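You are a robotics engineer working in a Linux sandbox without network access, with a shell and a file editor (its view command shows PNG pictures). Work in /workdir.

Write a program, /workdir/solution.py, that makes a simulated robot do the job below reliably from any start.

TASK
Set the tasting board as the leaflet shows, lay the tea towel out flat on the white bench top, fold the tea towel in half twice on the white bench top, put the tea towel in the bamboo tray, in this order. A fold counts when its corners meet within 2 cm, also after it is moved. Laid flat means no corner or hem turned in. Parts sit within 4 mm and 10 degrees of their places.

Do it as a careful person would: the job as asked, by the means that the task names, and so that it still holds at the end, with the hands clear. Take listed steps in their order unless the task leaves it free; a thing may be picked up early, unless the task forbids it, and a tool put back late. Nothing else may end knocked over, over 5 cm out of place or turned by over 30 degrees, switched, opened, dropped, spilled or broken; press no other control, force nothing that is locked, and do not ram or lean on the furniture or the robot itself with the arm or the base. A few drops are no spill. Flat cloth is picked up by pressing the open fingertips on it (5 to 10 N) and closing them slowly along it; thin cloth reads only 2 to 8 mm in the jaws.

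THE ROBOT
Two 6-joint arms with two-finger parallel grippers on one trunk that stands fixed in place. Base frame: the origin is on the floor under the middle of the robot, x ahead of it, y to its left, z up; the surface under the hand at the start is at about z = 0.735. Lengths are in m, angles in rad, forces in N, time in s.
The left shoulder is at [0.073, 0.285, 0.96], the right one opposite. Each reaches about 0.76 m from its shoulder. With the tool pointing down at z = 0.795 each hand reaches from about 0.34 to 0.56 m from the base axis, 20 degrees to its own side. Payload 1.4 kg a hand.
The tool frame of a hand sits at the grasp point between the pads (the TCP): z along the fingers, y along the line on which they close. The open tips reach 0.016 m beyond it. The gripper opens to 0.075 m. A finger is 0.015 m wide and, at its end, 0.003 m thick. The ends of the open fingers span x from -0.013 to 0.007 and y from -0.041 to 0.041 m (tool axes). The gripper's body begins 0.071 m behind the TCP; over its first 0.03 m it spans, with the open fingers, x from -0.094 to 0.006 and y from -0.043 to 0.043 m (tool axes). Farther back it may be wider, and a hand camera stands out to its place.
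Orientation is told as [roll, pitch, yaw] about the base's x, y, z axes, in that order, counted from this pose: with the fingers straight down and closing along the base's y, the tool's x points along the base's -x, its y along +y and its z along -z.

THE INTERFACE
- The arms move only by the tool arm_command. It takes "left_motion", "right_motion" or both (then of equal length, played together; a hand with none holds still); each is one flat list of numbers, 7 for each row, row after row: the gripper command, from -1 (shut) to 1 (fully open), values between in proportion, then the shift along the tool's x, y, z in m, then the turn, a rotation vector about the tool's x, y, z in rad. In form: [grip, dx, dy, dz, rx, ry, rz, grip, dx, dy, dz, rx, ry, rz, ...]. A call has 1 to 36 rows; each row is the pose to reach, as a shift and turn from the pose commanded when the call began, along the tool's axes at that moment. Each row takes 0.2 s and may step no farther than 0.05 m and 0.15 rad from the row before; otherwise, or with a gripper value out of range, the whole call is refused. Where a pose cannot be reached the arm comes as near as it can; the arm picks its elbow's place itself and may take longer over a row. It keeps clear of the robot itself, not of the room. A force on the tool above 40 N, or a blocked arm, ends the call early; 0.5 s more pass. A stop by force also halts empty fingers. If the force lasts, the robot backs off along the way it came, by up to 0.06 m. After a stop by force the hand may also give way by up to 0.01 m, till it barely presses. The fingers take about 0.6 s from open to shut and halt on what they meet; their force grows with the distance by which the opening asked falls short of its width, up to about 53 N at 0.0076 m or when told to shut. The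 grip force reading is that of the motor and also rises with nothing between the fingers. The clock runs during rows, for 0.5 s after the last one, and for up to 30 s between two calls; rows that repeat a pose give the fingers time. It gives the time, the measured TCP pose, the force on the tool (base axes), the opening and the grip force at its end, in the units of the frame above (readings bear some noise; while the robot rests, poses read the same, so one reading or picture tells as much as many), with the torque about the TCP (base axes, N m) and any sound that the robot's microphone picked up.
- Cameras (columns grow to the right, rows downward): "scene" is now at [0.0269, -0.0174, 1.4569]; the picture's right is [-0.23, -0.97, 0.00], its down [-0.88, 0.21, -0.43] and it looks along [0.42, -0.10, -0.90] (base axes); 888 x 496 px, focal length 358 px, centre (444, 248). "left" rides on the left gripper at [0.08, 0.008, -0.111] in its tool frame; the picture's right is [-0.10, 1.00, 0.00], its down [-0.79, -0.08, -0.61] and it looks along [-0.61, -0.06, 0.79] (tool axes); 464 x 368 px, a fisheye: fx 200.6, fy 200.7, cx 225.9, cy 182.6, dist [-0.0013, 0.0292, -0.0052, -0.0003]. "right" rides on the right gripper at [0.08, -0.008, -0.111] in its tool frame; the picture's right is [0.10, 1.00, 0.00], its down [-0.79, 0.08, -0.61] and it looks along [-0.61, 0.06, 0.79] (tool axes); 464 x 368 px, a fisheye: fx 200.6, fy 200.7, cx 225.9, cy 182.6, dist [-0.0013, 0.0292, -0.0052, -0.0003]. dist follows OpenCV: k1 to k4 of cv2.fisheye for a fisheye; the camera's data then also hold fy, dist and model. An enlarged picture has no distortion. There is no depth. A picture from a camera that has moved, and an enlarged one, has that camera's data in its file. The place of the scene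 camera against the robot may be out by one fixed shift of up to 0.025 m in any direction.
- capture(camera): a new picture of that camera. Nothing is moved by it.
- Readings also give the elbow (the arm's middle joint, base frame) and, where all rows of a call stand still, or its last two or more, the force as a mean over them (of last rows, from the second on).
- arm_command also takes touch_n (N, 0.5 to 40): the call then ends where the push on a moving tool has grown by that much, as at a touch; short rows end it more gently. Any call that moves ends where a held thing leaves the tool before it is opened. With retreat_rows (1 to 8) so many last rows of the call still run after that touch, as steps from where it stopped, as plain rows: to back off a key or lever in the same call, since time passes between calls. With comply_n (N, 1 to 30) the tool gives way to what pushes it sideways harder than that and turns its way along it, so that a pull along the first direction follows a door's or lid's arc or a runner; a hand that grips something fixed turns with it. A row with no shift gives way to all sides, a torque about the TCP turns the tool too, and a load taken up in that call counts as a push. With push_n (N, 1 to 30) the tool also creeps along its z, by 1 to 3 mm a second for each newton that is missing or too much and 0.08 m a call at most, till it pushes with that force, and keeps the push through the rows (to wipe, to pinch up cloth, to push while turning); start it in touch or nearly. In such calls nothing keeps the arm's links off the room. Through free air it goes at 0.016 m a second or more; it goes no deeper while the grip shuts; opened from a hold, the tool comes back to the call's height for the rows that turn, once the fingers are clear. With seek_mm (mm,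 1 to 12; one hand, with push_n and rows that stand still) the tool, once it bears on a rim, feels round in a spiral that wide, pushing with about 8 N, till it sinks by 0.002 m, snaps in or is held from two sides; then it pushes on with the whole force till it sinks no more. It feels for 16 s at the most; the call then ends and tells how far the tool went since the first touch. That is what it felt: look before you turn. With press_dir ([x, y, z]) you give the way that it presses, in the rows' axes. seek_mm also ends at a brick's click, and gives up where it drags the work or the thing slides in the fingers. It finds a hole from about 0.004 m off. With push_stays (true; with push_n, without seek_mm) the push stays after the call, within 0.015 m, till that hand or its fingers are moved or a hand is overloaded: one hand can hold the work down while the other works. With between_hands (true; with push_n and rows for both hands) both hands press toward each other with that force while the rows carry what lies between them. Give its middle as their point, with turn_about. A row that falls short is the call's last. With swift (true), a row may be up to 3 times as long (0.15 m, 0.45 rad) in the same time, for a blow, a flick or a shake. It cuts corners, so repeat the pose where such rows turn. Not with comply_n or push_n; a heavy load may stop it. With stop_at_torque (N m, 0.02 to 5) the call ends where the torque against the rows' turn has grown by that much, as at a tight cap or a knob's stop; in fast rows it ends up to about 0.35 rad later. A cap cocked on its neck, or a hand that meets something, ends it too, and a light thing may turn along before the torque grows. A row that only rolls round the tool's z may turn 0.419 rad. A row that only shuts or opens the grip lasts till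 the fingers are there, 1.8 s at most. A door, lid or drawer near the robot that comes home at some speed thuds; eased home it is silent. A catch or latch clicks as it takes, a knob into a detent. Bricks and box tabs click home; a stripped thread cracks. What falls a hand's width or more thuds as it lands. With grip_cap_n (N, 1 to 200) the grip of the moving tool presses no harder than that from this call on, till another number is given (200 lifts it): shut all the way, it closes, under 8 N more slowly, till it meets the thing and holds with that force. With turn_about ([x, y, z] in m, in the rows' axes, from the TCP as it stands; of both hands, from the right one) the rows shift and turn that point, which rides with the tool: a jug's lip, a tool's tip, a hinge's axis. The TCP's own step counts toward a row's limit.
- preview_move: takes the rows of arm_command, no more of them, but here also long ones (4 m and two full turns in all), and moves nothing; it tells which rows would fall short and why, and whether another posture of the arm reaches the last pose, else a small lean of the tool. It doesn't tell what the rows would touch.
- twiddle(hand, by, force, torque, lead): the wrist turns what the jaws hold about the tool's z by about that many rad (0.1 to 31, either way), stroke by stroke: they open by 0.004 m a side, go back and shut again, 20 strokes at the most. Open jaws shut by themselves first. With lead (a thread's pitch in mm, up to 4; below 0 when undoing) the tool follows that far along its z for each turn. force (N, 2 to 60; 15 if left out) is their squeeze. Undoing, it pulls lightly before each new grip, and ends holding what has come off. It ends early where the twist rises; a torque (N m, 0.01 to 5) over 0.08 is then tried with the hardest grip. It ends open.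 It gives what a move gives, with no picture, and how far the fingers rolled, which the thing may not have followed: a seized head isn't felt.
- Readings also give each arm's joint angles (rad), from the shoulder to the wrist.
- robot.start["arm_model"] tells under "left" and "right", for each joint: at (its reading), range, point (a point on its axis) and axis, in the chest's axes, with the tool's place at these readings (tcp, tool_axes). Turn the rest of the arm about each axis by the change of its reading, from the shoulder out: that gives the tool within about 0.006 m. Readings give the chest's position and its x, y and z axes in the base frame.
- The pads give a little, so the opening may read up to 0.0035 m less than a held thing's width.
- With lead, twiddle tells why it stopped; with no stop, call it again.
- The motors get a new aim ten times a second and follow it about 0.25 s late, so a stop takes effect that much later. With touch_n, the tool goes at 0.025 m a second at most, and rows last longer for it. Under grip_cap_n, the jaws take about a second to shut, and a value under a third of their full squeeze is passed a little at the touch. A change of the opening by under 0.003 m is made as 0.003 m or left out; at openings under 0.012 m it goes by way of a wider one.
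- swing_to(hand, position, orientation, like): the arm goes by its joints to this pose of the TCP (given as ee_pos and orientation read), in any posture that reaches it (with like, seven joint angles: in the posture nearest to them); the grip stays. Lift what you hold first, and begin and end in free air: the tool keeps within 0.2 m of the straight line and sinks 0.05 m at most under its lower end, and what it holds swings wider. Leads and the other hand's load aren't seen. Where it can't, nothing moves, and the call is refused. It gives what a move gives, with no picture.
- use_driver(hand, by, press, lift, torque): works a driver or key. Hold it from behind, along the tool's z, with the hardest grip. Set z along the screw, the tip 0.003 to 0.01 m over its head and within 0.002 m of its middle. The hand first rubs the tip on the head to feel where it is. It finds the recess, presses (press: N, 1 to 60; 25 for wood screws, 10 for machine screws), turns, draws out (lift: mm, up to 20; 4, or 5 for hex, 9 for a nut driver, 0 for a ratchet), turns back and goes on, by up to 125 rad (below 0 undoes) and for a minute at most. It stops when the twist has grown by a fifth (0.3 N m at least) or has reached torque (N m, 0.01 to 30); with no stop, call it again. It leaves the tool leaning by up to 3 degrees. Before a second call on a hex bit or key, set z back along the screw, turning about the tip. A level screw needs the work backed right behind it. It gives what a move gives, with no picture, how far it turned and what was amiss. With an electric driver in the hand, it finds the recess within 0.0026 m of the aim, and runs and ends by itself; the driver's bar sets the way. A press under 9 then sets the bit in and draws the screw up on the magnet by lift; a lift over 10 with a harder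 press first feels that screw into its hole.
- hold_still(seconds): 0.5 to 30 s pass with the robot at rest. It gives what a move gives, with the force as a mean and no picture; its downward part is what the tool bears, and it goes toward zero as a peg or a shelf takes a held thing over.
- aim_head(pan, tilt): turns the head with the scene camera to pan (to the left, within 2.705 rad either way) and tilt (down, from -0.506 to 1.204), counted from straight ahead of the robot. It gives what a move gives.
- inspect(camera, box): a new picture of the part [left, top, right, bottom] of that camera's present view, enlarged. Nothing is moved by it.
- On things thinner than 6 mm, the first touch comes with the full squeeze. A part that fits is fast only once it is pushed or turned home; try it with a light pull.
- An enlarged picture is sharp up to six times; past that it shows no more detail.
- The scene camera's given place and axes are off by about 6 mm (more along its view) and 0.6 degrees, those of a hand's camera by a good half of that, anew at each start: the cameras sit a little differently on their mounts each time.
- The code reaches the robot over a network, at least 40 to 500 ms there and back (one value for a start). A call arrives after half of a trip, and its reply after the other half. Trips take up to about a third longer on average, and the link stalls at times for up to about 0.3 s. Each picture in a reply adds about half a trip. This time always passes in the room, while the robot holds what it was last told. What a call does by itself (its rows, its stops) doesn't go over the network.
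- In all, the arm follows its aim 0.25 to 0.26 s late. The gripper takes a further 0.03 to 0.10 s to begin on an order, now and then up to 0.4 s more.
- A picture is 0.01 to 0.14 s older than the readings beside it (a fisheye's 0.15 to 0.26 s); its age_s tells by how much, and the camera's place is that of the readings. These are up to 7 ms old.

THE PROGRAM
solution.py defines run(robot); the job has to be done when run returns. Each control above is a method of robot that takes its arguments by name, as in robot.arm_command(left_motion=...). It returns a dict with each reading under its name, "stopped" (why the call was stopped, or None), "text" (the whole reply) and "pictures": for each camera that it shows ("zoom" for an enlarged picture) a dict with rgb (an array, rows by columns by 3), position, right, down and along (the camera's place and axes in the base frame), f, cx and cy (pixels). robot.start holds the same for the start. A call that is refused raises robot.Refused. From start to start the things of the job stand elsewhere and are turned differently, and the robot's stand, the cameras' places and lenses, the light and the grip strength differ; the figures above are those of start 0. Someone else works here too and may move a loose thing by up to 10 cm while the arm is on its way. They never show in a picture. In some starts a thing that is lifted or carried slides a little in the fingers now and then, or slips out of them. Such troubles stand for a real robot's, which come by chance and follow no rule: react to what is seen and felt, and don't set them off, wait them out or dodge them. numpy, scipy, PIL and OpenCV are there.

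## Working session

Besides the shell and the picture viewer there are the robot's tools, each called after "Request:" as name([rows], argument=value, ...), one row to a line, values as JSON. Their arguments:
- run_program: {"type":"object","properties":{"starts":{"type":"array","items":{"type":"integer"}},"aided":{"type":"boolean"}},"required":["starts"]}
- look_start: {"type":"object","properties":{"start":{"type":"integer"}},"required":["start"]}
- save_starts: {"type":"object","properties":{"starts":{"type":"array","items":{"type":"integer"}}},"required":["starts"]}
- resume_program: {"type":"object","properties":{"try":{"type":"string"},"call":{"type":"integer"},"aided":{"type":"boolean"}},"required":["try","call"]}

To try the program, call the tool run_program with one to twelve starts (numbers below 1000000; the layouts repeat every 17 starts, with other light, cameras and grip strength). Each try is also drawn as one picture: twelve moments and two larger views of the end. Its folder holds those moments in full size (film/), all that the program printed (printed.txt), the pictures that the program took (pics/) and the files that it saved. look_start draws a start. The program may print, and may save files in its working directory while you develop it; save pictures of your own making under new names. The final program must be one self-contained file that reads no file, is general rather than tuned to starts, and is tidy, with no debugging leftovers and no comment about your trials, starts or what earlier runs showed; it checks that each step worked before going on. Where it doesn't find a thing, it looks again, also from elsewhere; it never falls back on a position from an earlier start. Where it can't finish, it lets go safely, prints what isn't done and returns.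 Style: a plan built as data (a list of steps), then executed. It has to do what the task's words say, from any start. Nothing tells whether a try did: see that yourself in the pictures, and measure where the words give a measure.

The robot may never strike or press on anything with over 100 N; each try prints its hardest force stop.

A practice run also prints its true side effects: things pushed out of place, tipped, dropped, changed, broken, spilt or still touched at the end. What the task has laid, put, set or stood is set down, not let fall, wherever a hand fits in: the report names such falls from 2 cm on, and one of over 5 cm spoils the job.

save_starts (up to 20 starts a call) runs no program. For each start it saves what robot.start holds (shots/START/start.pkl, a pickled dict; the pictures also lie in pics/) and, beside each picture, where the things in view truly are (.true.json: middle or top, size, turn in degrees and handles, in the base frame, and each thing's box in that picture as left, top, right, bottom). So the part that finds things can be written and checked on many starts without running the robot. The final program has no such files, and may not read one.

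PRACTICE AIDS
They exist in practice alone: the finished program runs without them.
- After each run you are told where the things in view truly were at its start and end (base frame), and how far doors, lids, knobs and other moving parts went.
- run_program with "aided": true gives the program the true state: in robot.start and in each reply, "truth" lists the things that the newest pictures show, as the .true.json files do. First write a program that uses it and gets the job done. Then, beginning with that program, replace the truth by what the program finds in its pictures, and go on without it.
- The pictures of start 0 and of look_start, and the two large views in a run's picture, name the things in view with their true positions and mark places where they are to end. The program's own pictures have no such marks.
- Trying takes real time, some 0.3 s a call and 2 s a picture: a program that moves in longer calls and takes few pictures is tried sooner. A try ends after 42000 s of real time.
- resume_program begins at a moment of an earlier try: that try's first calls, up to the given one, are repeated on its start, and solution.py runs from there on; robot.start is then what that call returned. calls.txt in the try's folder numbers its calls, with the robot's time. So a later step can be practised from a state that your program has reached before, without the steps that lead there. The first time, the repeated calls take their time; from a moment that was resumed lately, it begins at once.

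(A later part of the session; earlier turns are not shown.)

```bash
cd /workdir; cat src/e_find.py src/f_world.py
```

```text
# ---------------------------------------------------------------- finding the things

Part = namedtuple("Part", "kind pose")
Seat = namedtuple("Seat", "name kind place")  # place: in the board's axes
SEATS = [Seat("teapot", POT, upright(at(POT_SEAT, -SEAT_DEPTH))),
         Seat("lid", LID, upright(at(POT_SEAT, -SEAT_DEPTH + 0.041))),
         *(Seat(f"cup {k + 1}", CUP, upright(at(seat, -SEAT_DEPTH))) for k, seat in enumerate(CUP_SEATS))]
WORK_MIDDLE = np.array([0.4, 0.0])


def is_wood(view):
    return (view.warm > 0.07) & (view.green < -0.02) & (view.red < 0.06)


def is_bare(view):
    return (np.abs(view.warm) < 0.04) & (np.abs(view.green) < 0.025) & (view.light > 0.5)


def is_clay(view):
    return view.red > 0.07


def is_glaze(view):
    return (view.green > 0.025) & (view.teal < 0.03)


def is_cloth(view):
    return view.teal > 0.05


def beyond_edge(slab, half, points):
    """How far points lie outside a rectangle, seen from above (below 0: inside)."""
    return (np.abs((np.asarray(points)[..., :2] - slab.p[:2]) @ slab.R[:2, :2]) - half).max(-1)


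def slab_corners(slab, half, margin=0.0):
    return slab(lifted((half + margin) * np.array([[-1, -1], [1, -1], [1, 1], [-1, 1]]), 0.0))


def levelled(pose, z):
    return upright(at(pose.p, z), pose.yaw)


def find_bench(view, robot_mask):
    chart = Chart(WORK_MIDDLE, 1.1, 0.008)
    white = chart.draw(view, (is_bare(view) | is_cloth(view)) & ~robot_mask)
    green = chart.draw(view, (view.green > 0.03) & ~is_cloth(view) & ~robot_mask)
    leaflet_or_board = grown(opened(chart.draw(view, is_wood(view)) > 0.5, 2), 0.1 / chart.cell)
    evidence = white * ~leaflet_or_board - np.where(opened(green > 0.5, 4), 2.0, 0.0)
    rough, score = find_slab(chart, evidence, BENCH_HALF, np.radians(np.arange(-90, 90, 3)), 0.04)
    if score < 0.3:
        raise Trouble("the white bench top isn't in view")
    return fit_pose([view], bench_edges, rough, [0.05, 0.05, 0, 0, 0, 0.15], [0.06, 0.04, 0.02, 0.01],
                    [robot_mask.astype(np.float32)]).pose


def wood_evidence(view, chart):
    return chart.draw(view, np.where(is_wood(view), 1.0, -1.0 * is_bare(view)))


def not_board(view):
    """What may hide the board: the dark hand, clay, glaze and cloth."""
    dark = (view.light < 0.5) & (view.warm < 0.07)
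    return grown(opened(dark & (view.light < 0.33) | is_clay(view) | (view.green > 0.03), 1), 1).astype(np.float32)


def board_in_scene(rig, view):
    """The board's pose by the scene camera, its real height as that camera sees it, and the enlarged picture."""
    chart = Chart(WORK_MIDDLE, 0.65, 0.005, BOARD_Z)
    rough, score = find_slab(chart, wood_evidence(view, chart), BOARD_HALF, np.radians(np.arange(0, 180, 6)))
    if score < 0.45:
        raise Trouble("the tasting board isn't in view")
    corners = slab_corners(rough, BOARD_HALF, 0.02)
    close = rig.zoom("scene", view, np.concatenate([corners, corners + 0.06 * UP]))
    hidden, fits = [not_board(close)], []
    for yaw in (0, np.pi):
        guess = rough @ upright(np.zeros(3), yaw)
        fit = fit_pose([close], board_edges, guess, [0.02, 0.02, 0.02, 0.008, 0.008, 0.1],
                       [0.012, 0.006, 0.003, 0.0015, 0.001], hidden)
        fits.append((fit.share + clay_or_glaze(close, fit.pose), fit))
    fit = max(fits, key=lambda f: f[0])[1]
    if fit.share < 0.45:
        raise Trouble("the tasting board doesn't show clearly")
    return fit.pose, close


def clay_or_glaze(view, board):
    """How much of the pot and the cups shows where they would stand on a board in this pose."""
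    tops = [(seat.kind, view.project((board @ seat.place)(UP * seat.kind.height))) for seat in SEATS]
    return sum(0.2 * float(sample(is_glaze(view) if kind is CUP else is_clay(view), uv)) for kind, uv in tops)


def find_leaflet(view, bench, board):
    """The block that the leaflet's stand takes up, from the brown pictures on it; None if it doesn't show."""
    chart = Chart(board.p, 0.55, 0.004)
    prints = opened(ndimage.binary_fill_holes(chart.draw(view, view.warm > 0.05) > 0.5), 2)
    prints &= beyond_edge(board, BOARD_HALF, chart.points) > 0.03
    prints &= beyond_edge(bench, BENCH_HALF, chart.points) < 0.0
    back = bench.R[:, 0] * np.sign(bench.R[:, 0] @ bench.p)
    patches = [chart.points[blob] for blob in blobs(prints, 0.0025 / chart.cell ** 2)]
    patches = [p for p in patches if (p.mean(0) - board.p) @ back > 0.08 and len(p) * chart.cell ** 2 < 0.035]
    if len(patches) < 2:
        return None
    points = np.concatenate(patches)
    facing = max((at(heading(bearing(back) + turn), 0) for turn in np.arange(-0.6, 0.6, 0.02)),
                 key=lambda d: (points @ d).min() - points.mean(0) @ d)
    front = (points @ facing).min()
    row = points[points @ facing < front + 0.1] @ np.cross(UP, facing)
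    middle = (front + 0.085) * facing + (row.min() + row.max()) / 2 * np.cross(UP, facing)
    return Block(upright(at(middle, BENCH_Z), bearing(facing)), np.array([0.095, 0.22]), 0.0, BENCH_Z + 0.27)


def find_tray(view, middle, reach, others):
    """The tray's pose in a view, and how much of it showed; others: blocks that it can't be."""
    chart = Chart(middle, reach, 0.005, TRAY_RIM_Z - 0.005)
    evidence = wood_evidence(view, chart)
    for block in others:
        evidence[beyond_edge(block.pose, block.half, chart.points) < 0.02] = -1
    rough, score = find_slab(chart, evidence, TRAY_HALF, np.radians(np.arange(-45, 45, 5)))
    fit = fit_pose([view], tray_edges, rough.at_height(TRAY_RIM_Z), [0.01, 0.01, 0.005, 0.01, 0.01, 0.1],
                   [0.012, 0.006, 0.003], [not_board(view)])
    return fit.pose, score if fit.share > 0.4 else 0.0


def spots_of(kind, view, middle, reach):
    """Where parts of a kind may stand, going by their colour and size."""
    if kind is CUP:
        chart = Chart(middle, reach, 0.002, BENCH_Z + CUP.height)
        return round_spots(chart, chart.draw(view, is_glaze(view)), 0.017, 0.027, 0.4)
    chart = Chart(middle, reach, 0.002, BENCH_Z + (0.03 if kind is POT else 0.01))
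    clay = closed(chart.draw(view, is_clay(view)) > 0.5, 2)
    clay = ndimage.binary_fill_holes(clay)
    return round_spots(chart, clay, *((0.028, 0.038, 0.62) if kind is POT else (0.018, 0.027, 0.62)))


def fit_part(edges, view, guess, shift, tilt, hidden=None):
    reaches = [r for r in (0.012, 0.007, 0.004, 0.003) if r < 1.6 * np.max(shift)] + [0.002, 0.001, 0.0007]
    return fit_pose([view], edges, guess, [*np.broadcast_to(shift, 3), tilt, tilt, 0.0], reaches, [hidden])


def spout_turn(view, pot, turns):
    """The pot's pose, turned about its axis so that its handle and spout lie on those in the picture."""
    clay = is_clay(view) | (view.light < 0.1) & (view.red > 0.05)
    centre = view.project(pot(UP * 0.025))
    scale = view.focal[0] / norm(pot.p - view.pose.p)
    rows, columns = np.indices(clay.shape)
    near = (np.hypot(columns - centre[0], rows - centre[1]) < 0.06 * scale) & ~view.covered([pot(POT_BODY)], 2)
    evidence = (np.where(clay, 1.0, -1.0 * (view.light > 0.33)) * near).astype(np.float32)

    def overlap(turn):
        mask = np.zeros(clay.shape, np.uint8)
        balls = (pot @ upright(np.zeros(3), turn))(POT_LIMBS[:, :3])
        radii = POT_LIMBS[:, 3] * view.focal[0] / ((balls - view.pose.p) @ view.pose.R[:, 2])
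        for uv, radius in zip(np.round(view.project(balls) * 8).astype(int), radii):
            cv2.circle(mask, tuple(map(int, uv)), int(radius * 8), 1, -1, cv2.LINE_8, 3)
        return cv2.sumElems(cv2.bitwise_and(evidence, evidence, mask=mask))[0]

    best = max(turns, key=overlap)
    best = max(best + np.arange(-0.05, 0.051, 0.01), key=overlap)
    return pot @ upright(np.zeros(3), best)


def seats_filled(view, board):
    """The seats in which the right part stands, going by an enlarged picture of the board."""
    filled = []
    for seat in SEATS:
        place = board @ seat.place
        if seat.kind is LID:
            mouth = sample(view.light, view.project(place(turned([(8, 10), (13, 10)])))).mean()
            belly = np.percentile(sample(view.light, view.project(place(turned([(24, 4)])))), 70)
            there = SEATS[0] in filled and mouth > 0.62 * belly
        else:
            fit = fit_part(seat.kind.seated_edges, view, place, [0.003, 0.003, 0.0005], 0.02)
            there = fit.share > 0.45 and norm(fit.pose.p - place.p) < 0.003
            if there and seat.kind is POT:
                there = abs(wrap(spout_turn(view, fit.pose, np.arange(-3.1, 3.2, 0.1)).yaw - place.yaw)) < 0.14
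        if there:
            filled.append(seat)
    return filled
# ---------------------------------------------------------------- what is where

def parked(hand):
    return Pose(np.array([0.06, 0.56 * SIDES[hand], 0.97]), tool_axes(1.5 * SIDES[hand]))


def part_blocks(part):
    pose, kind = upright(part.pose.p, part.pose.yaw), part.kind
    base = pose.p[2]
    if kind is LID:
        return [Block(pose, np.zeros(2), kind.radius, base + 0.013), Block(pose, np.zeros(2), 0.007, base + kind.height)]
    blocks = [Block(pose, np.zeros(2), kind.radius, base + kind.height)]
    if kind is POT:
        blocks.append(Block(pose, np.array([0.048, 0.0]), 0.005, base + 0.045))
    return blocks


class Job:
    """The robot and what is known of the bench."""

    def __init__(self, robot):
        self.rig = Rig(robot)
        self.bench = self.board = self.leaflet = self.tray = None
        self.placed = {}  # by seat name: the part's pose in the board's axes
        self.loose, self.cloth_blocks = [], []
        self.held = {}  # by hand: the part in it, posed in the tool's axes
        self.tuned = set()  # the hands whose cameras have been set against their fingers
        self.sighted = set()  # the hands that have been set right by the board or the tray
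        self.failed = []  # ways of taking hold that came to nothing

    def blocks(self, without=None):
        blocks = [*ROBOT_BLOCKS, Block(self.board, BOARD_HALF, 0.0, BOARD_Z)]
        if self.leaflet:
            blocks.append(self.leaflet)
        if self.tray:
            blocks.append(Block(self.tray, TRAY_HALF, 0.0, TRAY_RIM_Z))
        return blocks + [block for part in self.on_board() + self.loose if part is not without
                         for block in part_blocks(part)]

    def on_board(self):
        return [Part(seat.kind, self.board @ self.placed[seat.name]) for seat in SEATS if seat.name in self.placed]

    def in_open(self, point, margin):
        """Whether a point is on the bench, and neither on nor behind the leaflet."""
        behind = self.leaflet and beyond_edge(self.leaflet.pose @ upright([0.3, 0, 0]),
                                              self.leaflet.half + [0.31, 0.1], point) < 0
        return beyond_edge(self.bench, BENCH_HALF, point) < -margin and not behind

    def rise(self, hand):
        """Lifts an empty hand well over the things on the bench."""
        pose = self.rig.pose(hand)
        if pose.p[2] < 0.885:
            heights = (max(pose.p[2], 0.83), 0.9)
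            self.rig.move({hand: [drawn_in(self.rig, hand, pose.at_height(z), 0.05) for z in heights]})

    def park(self):
        for hand in SIDES:
            if norm(self.rig.pose(hand).p - parked(hand).p) > 0.05:
                self.rise(hand)
                self.rig.swing(hand, parked(hand))

    def come_to(self, hand, pose, opening):
        """Brings an empty hand down to a pose from above."""
        rig = self.rig
        self.rise(hand)
        rig.swing(hand, drawn_in(rig, hand, pose.at_height(max(pose.p[2], 0.91)), 0.3))
        rig.move({hand: [drawn_in(rig, hand, pose.at_height(max(pose.p[2], 0.84)), 0.02), pose]}, opening)

    def survey(self):
        """Looks the bench over with the arms out of the way; gives the picture."""
        rig = self.rig
        self.park()
        view = rig.look("scene")
        board, close = board_in_scene(rig, view)
        if self.board is None:
            rig.shift_camera("scene", [view, close], UP * (BOARD_Z - board.p[2]))
            board = board.at_height(BOARD_Z)
            self.bench = find_bench(view, robot_mask(rig, view))
            self.placed = {seat.name: seat.place for seat in seats_filled(close, board)}
        else:
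            board = Pose(close.on_level(close.project(board.p), BOARD_Z), board.R)
        self.board = levelled(board, BOARD_Z)
        self.leaflet = find_leaflet(view, self.bench, self.board) or self.leaflet
        others = [block for block in (Block(self.board, BOARD_HALF, 0.0, BOARD_Z), self.leaflet) if block]
        tray, score = find_tray(view, WORK_MIDDLE, 0.75, others)
        if score > 0.55:
            self.tray = levelled(tray, BENCH_Z)
        self.cloth_blocks = self.heap_blocks(view)
        self.loose = self.loose_parts(view) if len(self.placed) < len(SEATS) else []
        dbg("survey", self.board.p, np.degrees(self.board.yaw), list(self.placed), *[(p.kind.name, p.pose.p.round(3).tolist()) for p in self.loose])
        return view

    def heap_blocks(self, view):
        """Posts that stand for the crumpled towel."""
        chart = Chart(WORK_MIDDLE, 0.6, 0.005, BENCH_Z + 0.01)
        cloth = (chart.draw(view, is_cloth(view)) > 0.5) & (beyond_edge(self.bench, BENCH_HALF, chart.points) < -0.02)
        depth = ndimage.distance_transform_edt(opened(cloth, 1))[::4, ::4] * chart.cell
        return [Block(upright(point), np.zeros(2), 0.011, BENCH_Z + min(0.02 + inset, 0.055))
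                for point, inset in zip(chart.points[::4, ::4][depth > 0], depth[depth > 0])]

    def loose_parts(self, view):
        parts = []
        for kind in (POT, LID, CUP):
            for spot in spots_of(kind, view, WORK_MIDDLE, 0.75):
                taken = any(norm(spot - part.pose.p[:2]) < 0.033 for part in self.on_board() + parts)
                if taken or not self.in_open(spot, 0.03):
                    continue
                base = BOARD_Z - 0.002 if beyond_edge(self.board, BOARD_HALF, spot) < 0 else BENCH_Z
                middle = view.on_level(view.project(at(spot, BENCH_Z + 0.7 * kind.height)), base + 0.7 * kind.height)
                close = self.rig.zoom("scene", view, middle + 0.065 * np.concatenate([np.eye(3), -np.eye(3)]))
                fit = fit_part(kind.edges, close, upright(at(middle, base)), [0.005, 0.005, 0.0005], 0.01)
                if fit.share > 0.5:
                    pose = spout_turn(close, fit.pose, np.arange(-3.1, 3.2, 0.1)) if kind is POT else fit.pose
                    parts.append(Part(kind, levelled(pose, base)))
                else:
                    dbg("not a", kind.name, spot, fit.share)
        return parts

    def hand_view(self, hand):
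        """A picture by a hand's camera, whose place is set against the fingertips at the first chance."""
        rig = self.rig
        view = rig.look(hand)
        if hand not in self.tuned and hand not in self.held and rig.width(hand) > 0.03:
            tool = rig.pose(hand)
            fit = fit_pose([view], lambda eye, reach: finger_edges(rig.width(hand)), tool,
                           [0.004, 0.004, 0.004, 0, 0, 0], [0.006, 0.004, 0.002, 0.001])
            dbg("fingers", hand, tool.inverse()(fit.pose.p), fit.share)
            if fit.share > 0.7:
                rig.shift_camera(hand, [view], tool.p - fit.pose.p)
                self.tuned.add(hand)
        return view

    def finger_mask(self, hand, view):
        tool = self.rig.pose(hand)
        return view.covered([tool(cloud) for cloud in finger_clouds(self.rig.width(hand))], 2).astype(np.float32)

    def sight_board(self, hand, view, parts=()):
        """Sets a hand right by the board as its camera sees it; True if the board is not where it was."""
        hidden = np.maximum(not_board(view), view.covered([part.pose(part.kind.body) for part in parts], 3))
        seen = sight_slab(view, self.board, BOARD_HALF, board_edges, hidden)
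        moved = norm(seen.p - self.board.p) > 0.035 or abs(wrap(seen.yaw - self.board.yaw)) > 0.17
        if moved:
            self.board = levelled(seen, BOARD_Z)
        self.rig.register(hand, [view], seen, self.board)
        self.sighted.add(hand)
        return moved

    def sight_tray(self, hand, view):
        """Sets a hand right by the tray as its camera sees it."""
        rim = self.tray.at_height(TRAY_RIM_Z)
        seen = sight_slab(view, rim, TRAY_HALF, tray_edges, not_board(view))
        if norm(seen.p - rim.p) > 0.04:
            raise Trouble("the tray isn't where it was")
        self.rig.register(hand, [view], seen, rim)
        self.sighted.add(hand)


def sight_slab(view, guess, half, edges, hidden):
    """The pose of the board or the tray in a picture by a hand's camera."""
    def fitted(start, reaches):
        return fit_pose([view], edges, start, [0.012, 0.012, 0.008, 0.04, 0.04, 0.08],
                        [*reaches, 0.006, 0.003, 0.002, 0.001], [hidden])

    fit = fitted(guess, [])
    if fit.share < 0.75:
        chart = Chart(guess.p, 0.27, 0.004, guess.p[2])
        rough, _ = find_slab(chart, wood_evidence(view, chart), half, guess.yaw + np.arange(-0.6, 0.61, 0.06))
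        fit = max(fit, *(fitted(start, reaches) for start in (guess, rough) for reaches in ([0.012], [0.02, 0.012])),
                  key=lambda f: f.share)
    dbg("slab seen", (fit.pose.p - guess.p) * 1e3, np.degrees(rotvec(fit.pose.R @ guess.R.T)), fit.share)
    if fit.share < 0.5:
        raise Trouble("the hand's camera doesn't show the board or the tray clearly")
    return fit.pose
```

```bash
cd /workdir; cat src/g_tea.py src/z_plan.py
```

```text
# ---------------------------------------------------------------- setting the board

Grasp = namedtuple("Grasp", "ease hand lean take put")  # take, put: the tool's yaw at both ends
LEANS = (0.0, 0.12, 0.25, 0.38, 0.5, 0.62)
YAWS = np.radians(np.arange(0, 360, 10))
PART_GRIP = 20.0


def holding(kind, place, yaw, lean):
    """The tool's pose when it holds a part that stands in this place."""
    R = tool_axes(yaw, lean)
    return Pose(place.p + UP * kind.held_at - R[:, 2] * (TIP - kind.sunk), R)


def open_for(kind, taking):
    return min(kind.width + (0.024 if taking else 0.012), FULL_OPENING)


def ease_table(job, hand, kind, place, taking, without=None):
    """How well a hand can hold a part in a place, for each lean and each yaw from the part's own."""
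    room, cloth = Room(job.blocks(without)), Room(b for b in job.cloth_blocks if norm(b.pose.p - place.p) < 0.12)
    balls = hand_balls(open_for(kind, taking))
    sight = np.array([[0.08 * share, 0, -0.111 * share, 0.0] for share in (0.25, 0.4, 0.55, 0.7)])
    table = np.full((len(LEANS), len(YAWS)), -9.0)
    for (i, lean), (j, turn) in itertools.product(enumerate(LEANS), enumerate(YAWS)):
        askew = abs(math.sin(turn)) if kind is POT else 0.0
        tool = holding(kind, place, place.yaw + turn, lean)
        reach = min(job.rig.slack(hand, tool), job.rig.slack(hand, tool.shifted(0.045 * UP)) + 0.15) / 0.7
        if askew > 0.58 or reach < 0:
            continue
        clear = min(room.gap(tool, balls) / 0.013, room.gap(tool, sight) / 0.01 + 0.5)
        cost = 0.5 * lean ** 2 + 0.15 * lean + 0.3 * askew ** 2 + 0.03 * abs(wrap(place.yaw + turn - facing_out(hand, tool.p)))
        cost += 12 * min(max(0.006 - cloth.gap(tool, balls), 0), 0.03)
        cost += sum(0.3 for who, tried in job.failed
                    if who == hand and norm(tried.p - tool.p) < 0.03 and norm(rotvec(tried.R.T @ tool.R)) < 0.3)
        if clear > 0.1:
            table[i, j] = min(reach, clear, 1.0) - cost
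    return table


def best_grasp(hand, kind, start, takes, goal, puts):
    """The best way for one hand to move a part, from the ease tables at both ends."""
    pairs = np.minimum(takes[:, :, None], puts[:, None, :]) + 0.3 * (takes[:, :, None] + puts[:, None, :])
    if kind is POT:
        pairs = np.where(np.eye(len(YAWS), dtype=bool), pairs, -99.0)
    i, j, k = np.unravel_index(pairs.argmax(), pairs.shape)
    return Grasp(min(takes[i, j], puts[i, k]), hand, LEANS[i], start.yaw + YAWS[j], goal.yaw + YAWS[k])


def free_spots(job, kind, without=None):
    """Places on the bare bench with room for a part and the fingers."""
    room = Room(job.blocks(without) + job.cloth_blocks)
    grid = lifted(list(itertools.product(np.arange(0.24, 0.6, 0.04), np.arange(-0.6, 0.61, 0.04))), BENCH_Z)
    need = 0.075 if kind is POT else 0.055
    return [p for p, free in zip(grid, room.distance(grid)) if free > need and job.in_open(p, 0.06)]


def plan_move(job, part, goal):
    """A grasp that takes a part to its goal, or to a stop on the bench from where another grasp does."""
    kind = part.kind
    takes = {hand: ease_table(job, hand, kind, part.pose, True, part) for hand in SIDES}
    puts = {hand: ease_table(job, hand, kind, goal, False, part) for hand in SIDES}
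    direct = max(best_grasp(hand, kind, part.pose, takes[hand], goal, puts[hand]) for hand in SIDES)
    best = (direct.ease + 0.15, direct, None)
    if direct.ease < 0.25:
        spots = sorted(free_spots(job, kind, part), key=lambda p: sum(
            min(abs(norm(p[:2] - shoulder(hand)[:2]) - 0.38) + 0.1 * (ease.max() < 0.3) * 9 for hand, ease in end.items())
            for end in (takes, puts)) + 0.1 * norm(p - part.pose.p))
        for spot, yaw in itertools.product(spots[:6], np.arange(8) * np.pi / 4 if kind is POT else [0.0]):
            stop = upright(spot, yaw)
            there = {hand: ease_table(job, hand, kind, stop, True, part) for hand in SIDES}
            first = max(best_grasp(hand, kind, part.pose, takes[hand], stop, there[hand]) for hand in SIDES)
            second = max(best_grasp(hand, kind, stop, there[hand], goal, puts[hand]) for hand in SIDES)
            best = max(best, (min(first.ease, second.ease), first, stop), key=lambda option: option[0])
    if best[1].ease < -2:
        raise Trouble(f"no hand can move the {kind.name}")
    return best[1:]


def fit_in_hand_view(job, hand, view, kind, edges, guess, *slacks):
    """A part's pose in an enlarged picture by a hand's camera; a later (shift, tilt) counts if it fits clearly better."""
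    reach = (0.06 if kind is POT else 0.035) + 1.5 * slacks[-1][0]
    close = job.rig.zoom(hand, view, guess(UP * kind.height * 0.6) + reach * np.concatenate([np.eye(3), -np.eye(3)]))
    fits = [fit_part(edges, close, guess, shift, tilt, job.finger_mask(hand, close)) for shift, tilt in slacks]
    fit = max(enumerate(fits), key=lambda each: each[1].share - 0.1 * each[0])[1]
    dbg("shares", *[each.share for each in fits])
    if fit.share < 0.45:
        raise Trouble(f"the hand's camera doesn't show the {kind.name} clearly")
    if kind is POT:
        return spout_turn(close, fit.pose, np.arange(-0.6, 0.61, 0.1)), close
    return fit.pose, close


def sight_part(job, hand, part, far):
    """Sets a hand right by a standing part as its camera sees it."""
    view, kind, guess = job.hand_view(hand), part.kind, part.pose
    if far:
        if hand not in job.sighted:
            with contextlib.suppress(Trouble):
                job.sight_board(hand, view, job.on_board())
        lift = guess.p[2] - BENCH_Z
        view.pose = view.pose.shifted(-UP * lift)
        spots = spots_of(kind, view, guess.p, 0.1)
        view.pose = view.pose.shifted(UP * lift)
        spot = min(spots, key=lambda s: norm(s - guess.p[:2]), default=guess.p[:2])
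        if norm(spot - guess.p[:2]) < 0.045:
            guess = Pose(at(spot, guess.p[2]), guess.R)
    seen, close = fit_in_hand_view(job, hand, view, kind, kind.edges, guess, (0.01, 0.04) if far else (0.004, 0.015))
    dbg("part seen", (seen.p - part.pose.p) * 1e3, np.degrees(rotvec(seen.R @ part.pose.R.T)))
    if norm(seen.p[:2] - part.pose.p[:2]) > 0.04 or abs(wrap(seen.yaw - part.pose.yaw)) > 0.3:
        raise Trouble(f"the {kind.name} isn't where it was")
    job.rig.register(hand, [view, close], Pose(seen.p, turn_between(UP, seen.R[:, 2])), upright(part.pose.p))


def take(job, part, grasp):
    rig, hand, kind = job.rig, grasp.hand, part.kind
    tool = holding(kind, part.pose, grasp.take, grasp.lean)
    job.failed.append((hand, tool))
    job.come_to(hand, drawn_in(rig, hand, tool.shifted(UP * (0.05 if kind is not POT else 0.06))), open_for(kind, True))
    sight_part(job, hand, part, True)
    above = tool.shifted(UP * (kind.height - kind.held_at + kind.sunk + 0.008))
    rig.move({hand: [drawn_in(rig, hand, above, 0.0)]}, pace=0.015)
    sight_part(job, hand, part, False)
    rig.move({hand: [above.toward(tool, 0.3), tool]}, pace=0.008)
    for _ in range(3):
        sight_part(job, hand, part, False)
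        if norm(rig.pose(hand).p - tool.p) < 0.0022:
            break
        rig.settle(hand, tool)
    dbg("at grasp", tool.inverse()(rig.pose(hand).p) * 1e3)
    rig.grip([hand], kind.width + 0.005)
    rig.grip([hand], 0.0, grip_cap_n=PART_GRIP)
    rig.grip([hand], 0.0, rows=3)
    dbg("width", rig.width(hand), rig.state[hand + "_finger_force"])
    if abs(rig.width(hand) - kind.width) > 0.005:
        raise Trouble(f"the fingers missed the {kind.name}")
    standing = part.pose if kind is POT else upright(part.pose.p, grasp.take)
    job.held[hand] = Part(kind, rig.pose(hand).inverse() @ standing)
    job.loose = [other for other in job.loose if other is not part]
    job.failed.pop()


def sight_held(job, hand, view, edges):
    """Finds how the part sits in the fingers; gives its pose in the room."""
    rig, (kind, held) = job.rig, job.held[hand]
    if rig.width(hand) < kind.width - 0.008:
        raise Trouble(f"the {kind.name} has slipped out")
    seen, _ = fit_in_hand_view(job, hand, view, kind, edges, rig.pose(hand) @ held, (0.0015, 0.015), (0.006, 0.12))
    job.held[hand] = Part(kind, rig.pose(hand).inverse() @ seen)
    dbg("held", (job.held[hand].pose.p - held.p) * 1e3, np.degrees(rotvec(job.held[hand].pose.R @ held.R.T)))
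    return seen


def tool_for(job, hand, place):
    """The tool's pose that has the held part in this place."""
    return place @ job.held[hand].pose.inverse()


def carry(job, hand, place):
    """Takes the held part low over the other things to a place."""
    rig, (kind, held) = job.rig, job.held[hand]
    body = np.concatenate([kind.body[::8], POT_LIMBS[:, :3]]) if kind is POT else kind.body[::8]
    balls = np.concatenate([hand_balls(kind.width), np.insert(held(body), 3, 0.002, axis=1)])
    tool = tool_for(job, hand, place)
    way = way_over(rig, hand, tool.at_height(max(tool.p[2], rig.pose(hand).p[2] + 0.015)), balls,
                   Room(job.blocks() + job.cloth_blocks))
    rig.move({hand: way[:1]}, pace=0.015)
    rig.move({hand: way[1:]})


def let_go(job, hand):
    rig, kind = job.rig, job.held.pop(hand).kind
    rig.grip([hand], open_for(kind, False), rows=2)
    rig.move({hand: [drawn_in(rig, hand, rig.pose(hand).shifted(0.028 * UP), 0.0)]}, pace=0.012)


def stand_on_bench(job, hand, place):
    rig = job.rig
    carry(job, hand, place.shifted(0.02 * UP))
    with contextlib.suppress(Trouble):
        sight_held(job, hand, job.hand_view(hand), job.held[hand].kind.edges)
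    rig.move({hand: [tool_for(job, hand, place.shifted(0.012 * UP))]}, pace=0.015)
    for depth in (0.006, 0.012, 0.018):
        tool = tool_for(job, hand, place.shifted(-depth * UP))
        rig.move({hand: [tool]}, pace=0.004)
        if rig.pose(hand).p[2] > tool.p[2] + 0.004:
            break
    let_go(job, hand)


def seat_pose(job, seat):
    """Where a part belongs now; the lid goes by the pot as it stands."""
    if seat.kind is LID:
        return job.board @ upright(at(job.placed["teapot"].p, seat.place.p[2]))
    return job.board @ seat.place


def misfit(seen, place):
    """A part's distance from its place, its height over it and its tilt."""
    return norm((seen.p - place.p)[:2]), seen.p[2] - place.p[2], math.acos(min(seen.R[2, 2], 1.0))


def yaw_for_seat(job, grasp, seat):
    """The best yaw of the tool for putting the held part in its seat."""
    place = seat_pose(job, seat)
    eases = ease_table(job, grasp.hand, seat.kind, place, False)[LEANS.index(grasp.lean)]
    if seat.kind is POT:
        turn = tool_yaw(tool_for(job, grasp.hand, place)) - place.yaw
        eases = np.where(np.abs(wrap(YAWS - turn)) < YAWS[1], eases, -9)
    if eases.max() < -2:
        raise Trouble("the board has been moved out of this grasp's reach")
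    return place.yaw + YAWS[eases.argmax()]


def set_in_seat(job, grasp, seat):
    """Lowers the held part into its seat by eye."""
    rig, hand, kind, yaw = job.rig, grasp.hand, seat.kind, grasp.put

    def goal(height):
        place = seat_pose(job, seat)
        return upright(place.p + height * UP, place.yaw if kind is POT else yaw)

    def tool_over(height):
        """The tool's pose for the part at this height, as upright as the arm can have it."""
        now = rig.pose(hand) @ job.held[hand].pose
        tools = [tool_for(job, hand, Pose(goal(height).p, now.toward(goal(height), share).R)) for share in (1, 0.5, 0)]
        return next((tool for tool in tools if rig.slack(hand, tool) > 0.02), tools[-1])

    carry(job, hand, goal(kind.drop + 0.02))
    sunk = False
    for attempt in range(16):
        view = job.hand_view(hand)
        if not sunk:
            sight_held(job, hand, view, kind.seated_edges if kind is LID else kind.edges)
        if job.sight_board(hand, view, job.on_board() + [Part(kind, rig.pose(hand) @ job.held[hand].pose)]):
            yaw = yaw_for_seat(job, grasp, seat)
            carry(job, hand, goal(kind.drop + 0.02))
            continue
        seen = rig.pose(hand) @ job.held[hand].pose
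        off, height, tilt = misfit(seen, goal(0))
        dbg("seat", sunk, (seen.p - goal(0).p) * 1e3, np.degrees(tilt), np.degrees(wrap(seen.yaw - goal(0).yaw)))
        if height < 0.0018 and off < 0.003:
            return
        sunk = not sunk and height < kind.drop + 0.007 and off < kind.play * (1 + attempt / 16)
        if sunk:
            rig.settle(hand, rig.pose(hand).shifted(-(height + 0.002) * UP), sink=True)
        else:
            rig.settle(hand, tool_over(kind.drop + (0.004 if attempt else 0.006)))
    raise Trouble(f"the {kind.name} doesn't go into its place")


def place_part(job, seat):
    """Puts a loose part of the right kind in a seat and checks how it sits."""
    if seat.name in job.placed:
        return
    for _ in range(3):
        job.survey()
        goal = seat_pose(job, seat)
        parts = [part for part in job.loose if part.kind is seat.kind]
        if not parts:
            raise Trouble(f"no loose {seat.kind.name} is in view")
        part = min(parts, key=lambda p: norm(p.pose.p - goal.p))
        grasp, stop = plan_move(job, part, goal)
        dbg("grasp", seat.name, *grasp, stop and stop.p)
        take(job, part, grasp)
        if stop is None:
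            break
        stand_on_bench(job, grasp.hand, stop if seat.kind is POT else upright(stop.p, grasp.put))
    else:
        raise Trouble(f"the {seat.kind.name} can't be brought to its place")
    hand = grasp.hand
    set_in_seat(job, grasp, seat)
    guess = job.rig.pose(hand) @ job.held[hand].pose
    let_go(job, hand)
    view = job.hand_view(hand)
    job.sight_board(hand, view, job.on_board() + [Part(seat.kind, guess)])
    seen, _ = fit_in_hand_view(job, hand, view, seat.kind, seat.kind.seated_edges, guess, (0.0015, 0.015), (0.005, 0.1))
    off, height, tilt = misfit(seen, job.board @ seat.place)
    turn = abs(wrap(seen.yaw - job.board.yaw)) if seat.kind is POT else 0.0
    dbg("PLACED", seat.name, (job.board.inverse()(seen.p) - seat.place.p) * 1e3, np.degrees(tilt), np.degrees(turn))
    if off > 0.0033 or height > 0.0025 or tilt > 0.1 or turn > 0.12:
        raise Trouble(f"the {seat.kind.name} doesn't sit right")
    job.placed[seat.name] = job.board.inverse() @ levelled(seen, (job.board @ seat.place).p[2])
# ---------------------------------------------------------------- the plan

def get_ready(job):
    with contextlib.suppress(Trouble, AttributeError):
        job.rig.call("aim_head", pan=0.0, tilt=1.05)
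    job.survey()


def finish(job):
    job.park()


def let_go_safely(job):
    """Sets down what the hands hold and lifts them clear."""
    rig = job.rig
    for hand in SIDES:
        if hand in job.held and rig.width(hand) > job.held[hand].kind.width - 0.008:
            kind, held = job.held[hand]
            now = rig.pose(hand) @ held
            spots = [p for p in free_spots(job, kind) if rig.slack(hand, tool_for(job, hand, Pose(p, now.R))) > 0.3]
            stand_on_bench(job, hand, upright(min(spots, key=lambda p: norm(p - now.p), default=at(now.p, BENCH_Z)), now.yaw))
        job.held.pop(hand, None)
        if rig.pose(hand).p[2] < 0.885:
            rig.grip([hand], min(max(rig.width(hand) + 0.01, rig.opening[hand]), FULL_OPENING))
            job.rise(hand)


Step = namedtuple("Step", "name action arguments tries")
PLAN = [
    Step("look the bench over", get_ready, (), 3),
    *(Step(f"put the {seat.name} in its place", place_part, (seat,), 6) for seat in SEATS),
    Step("take the hands clear", finish, (), 2),
]


def carry_out(job, step):
    for _ in range(step.tries):
        try:
            step.action(job, *step.arguments)
            return True
        except Trouble as trouble:
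            print(f"{step.name}: {trouble}")
            with contextlib.suppress(Trouble):
                let_go_safely(job)
    return False


def run(robot):
    job = Job(robot)
    for number, step in enumerate(PLAN):
        dbg("STEP", step.name)
        if not carry_out(job, step):
            print("Not done:", "; ".join(left.name for left in PLAN[number:]))
            return
    print("Done.")
```

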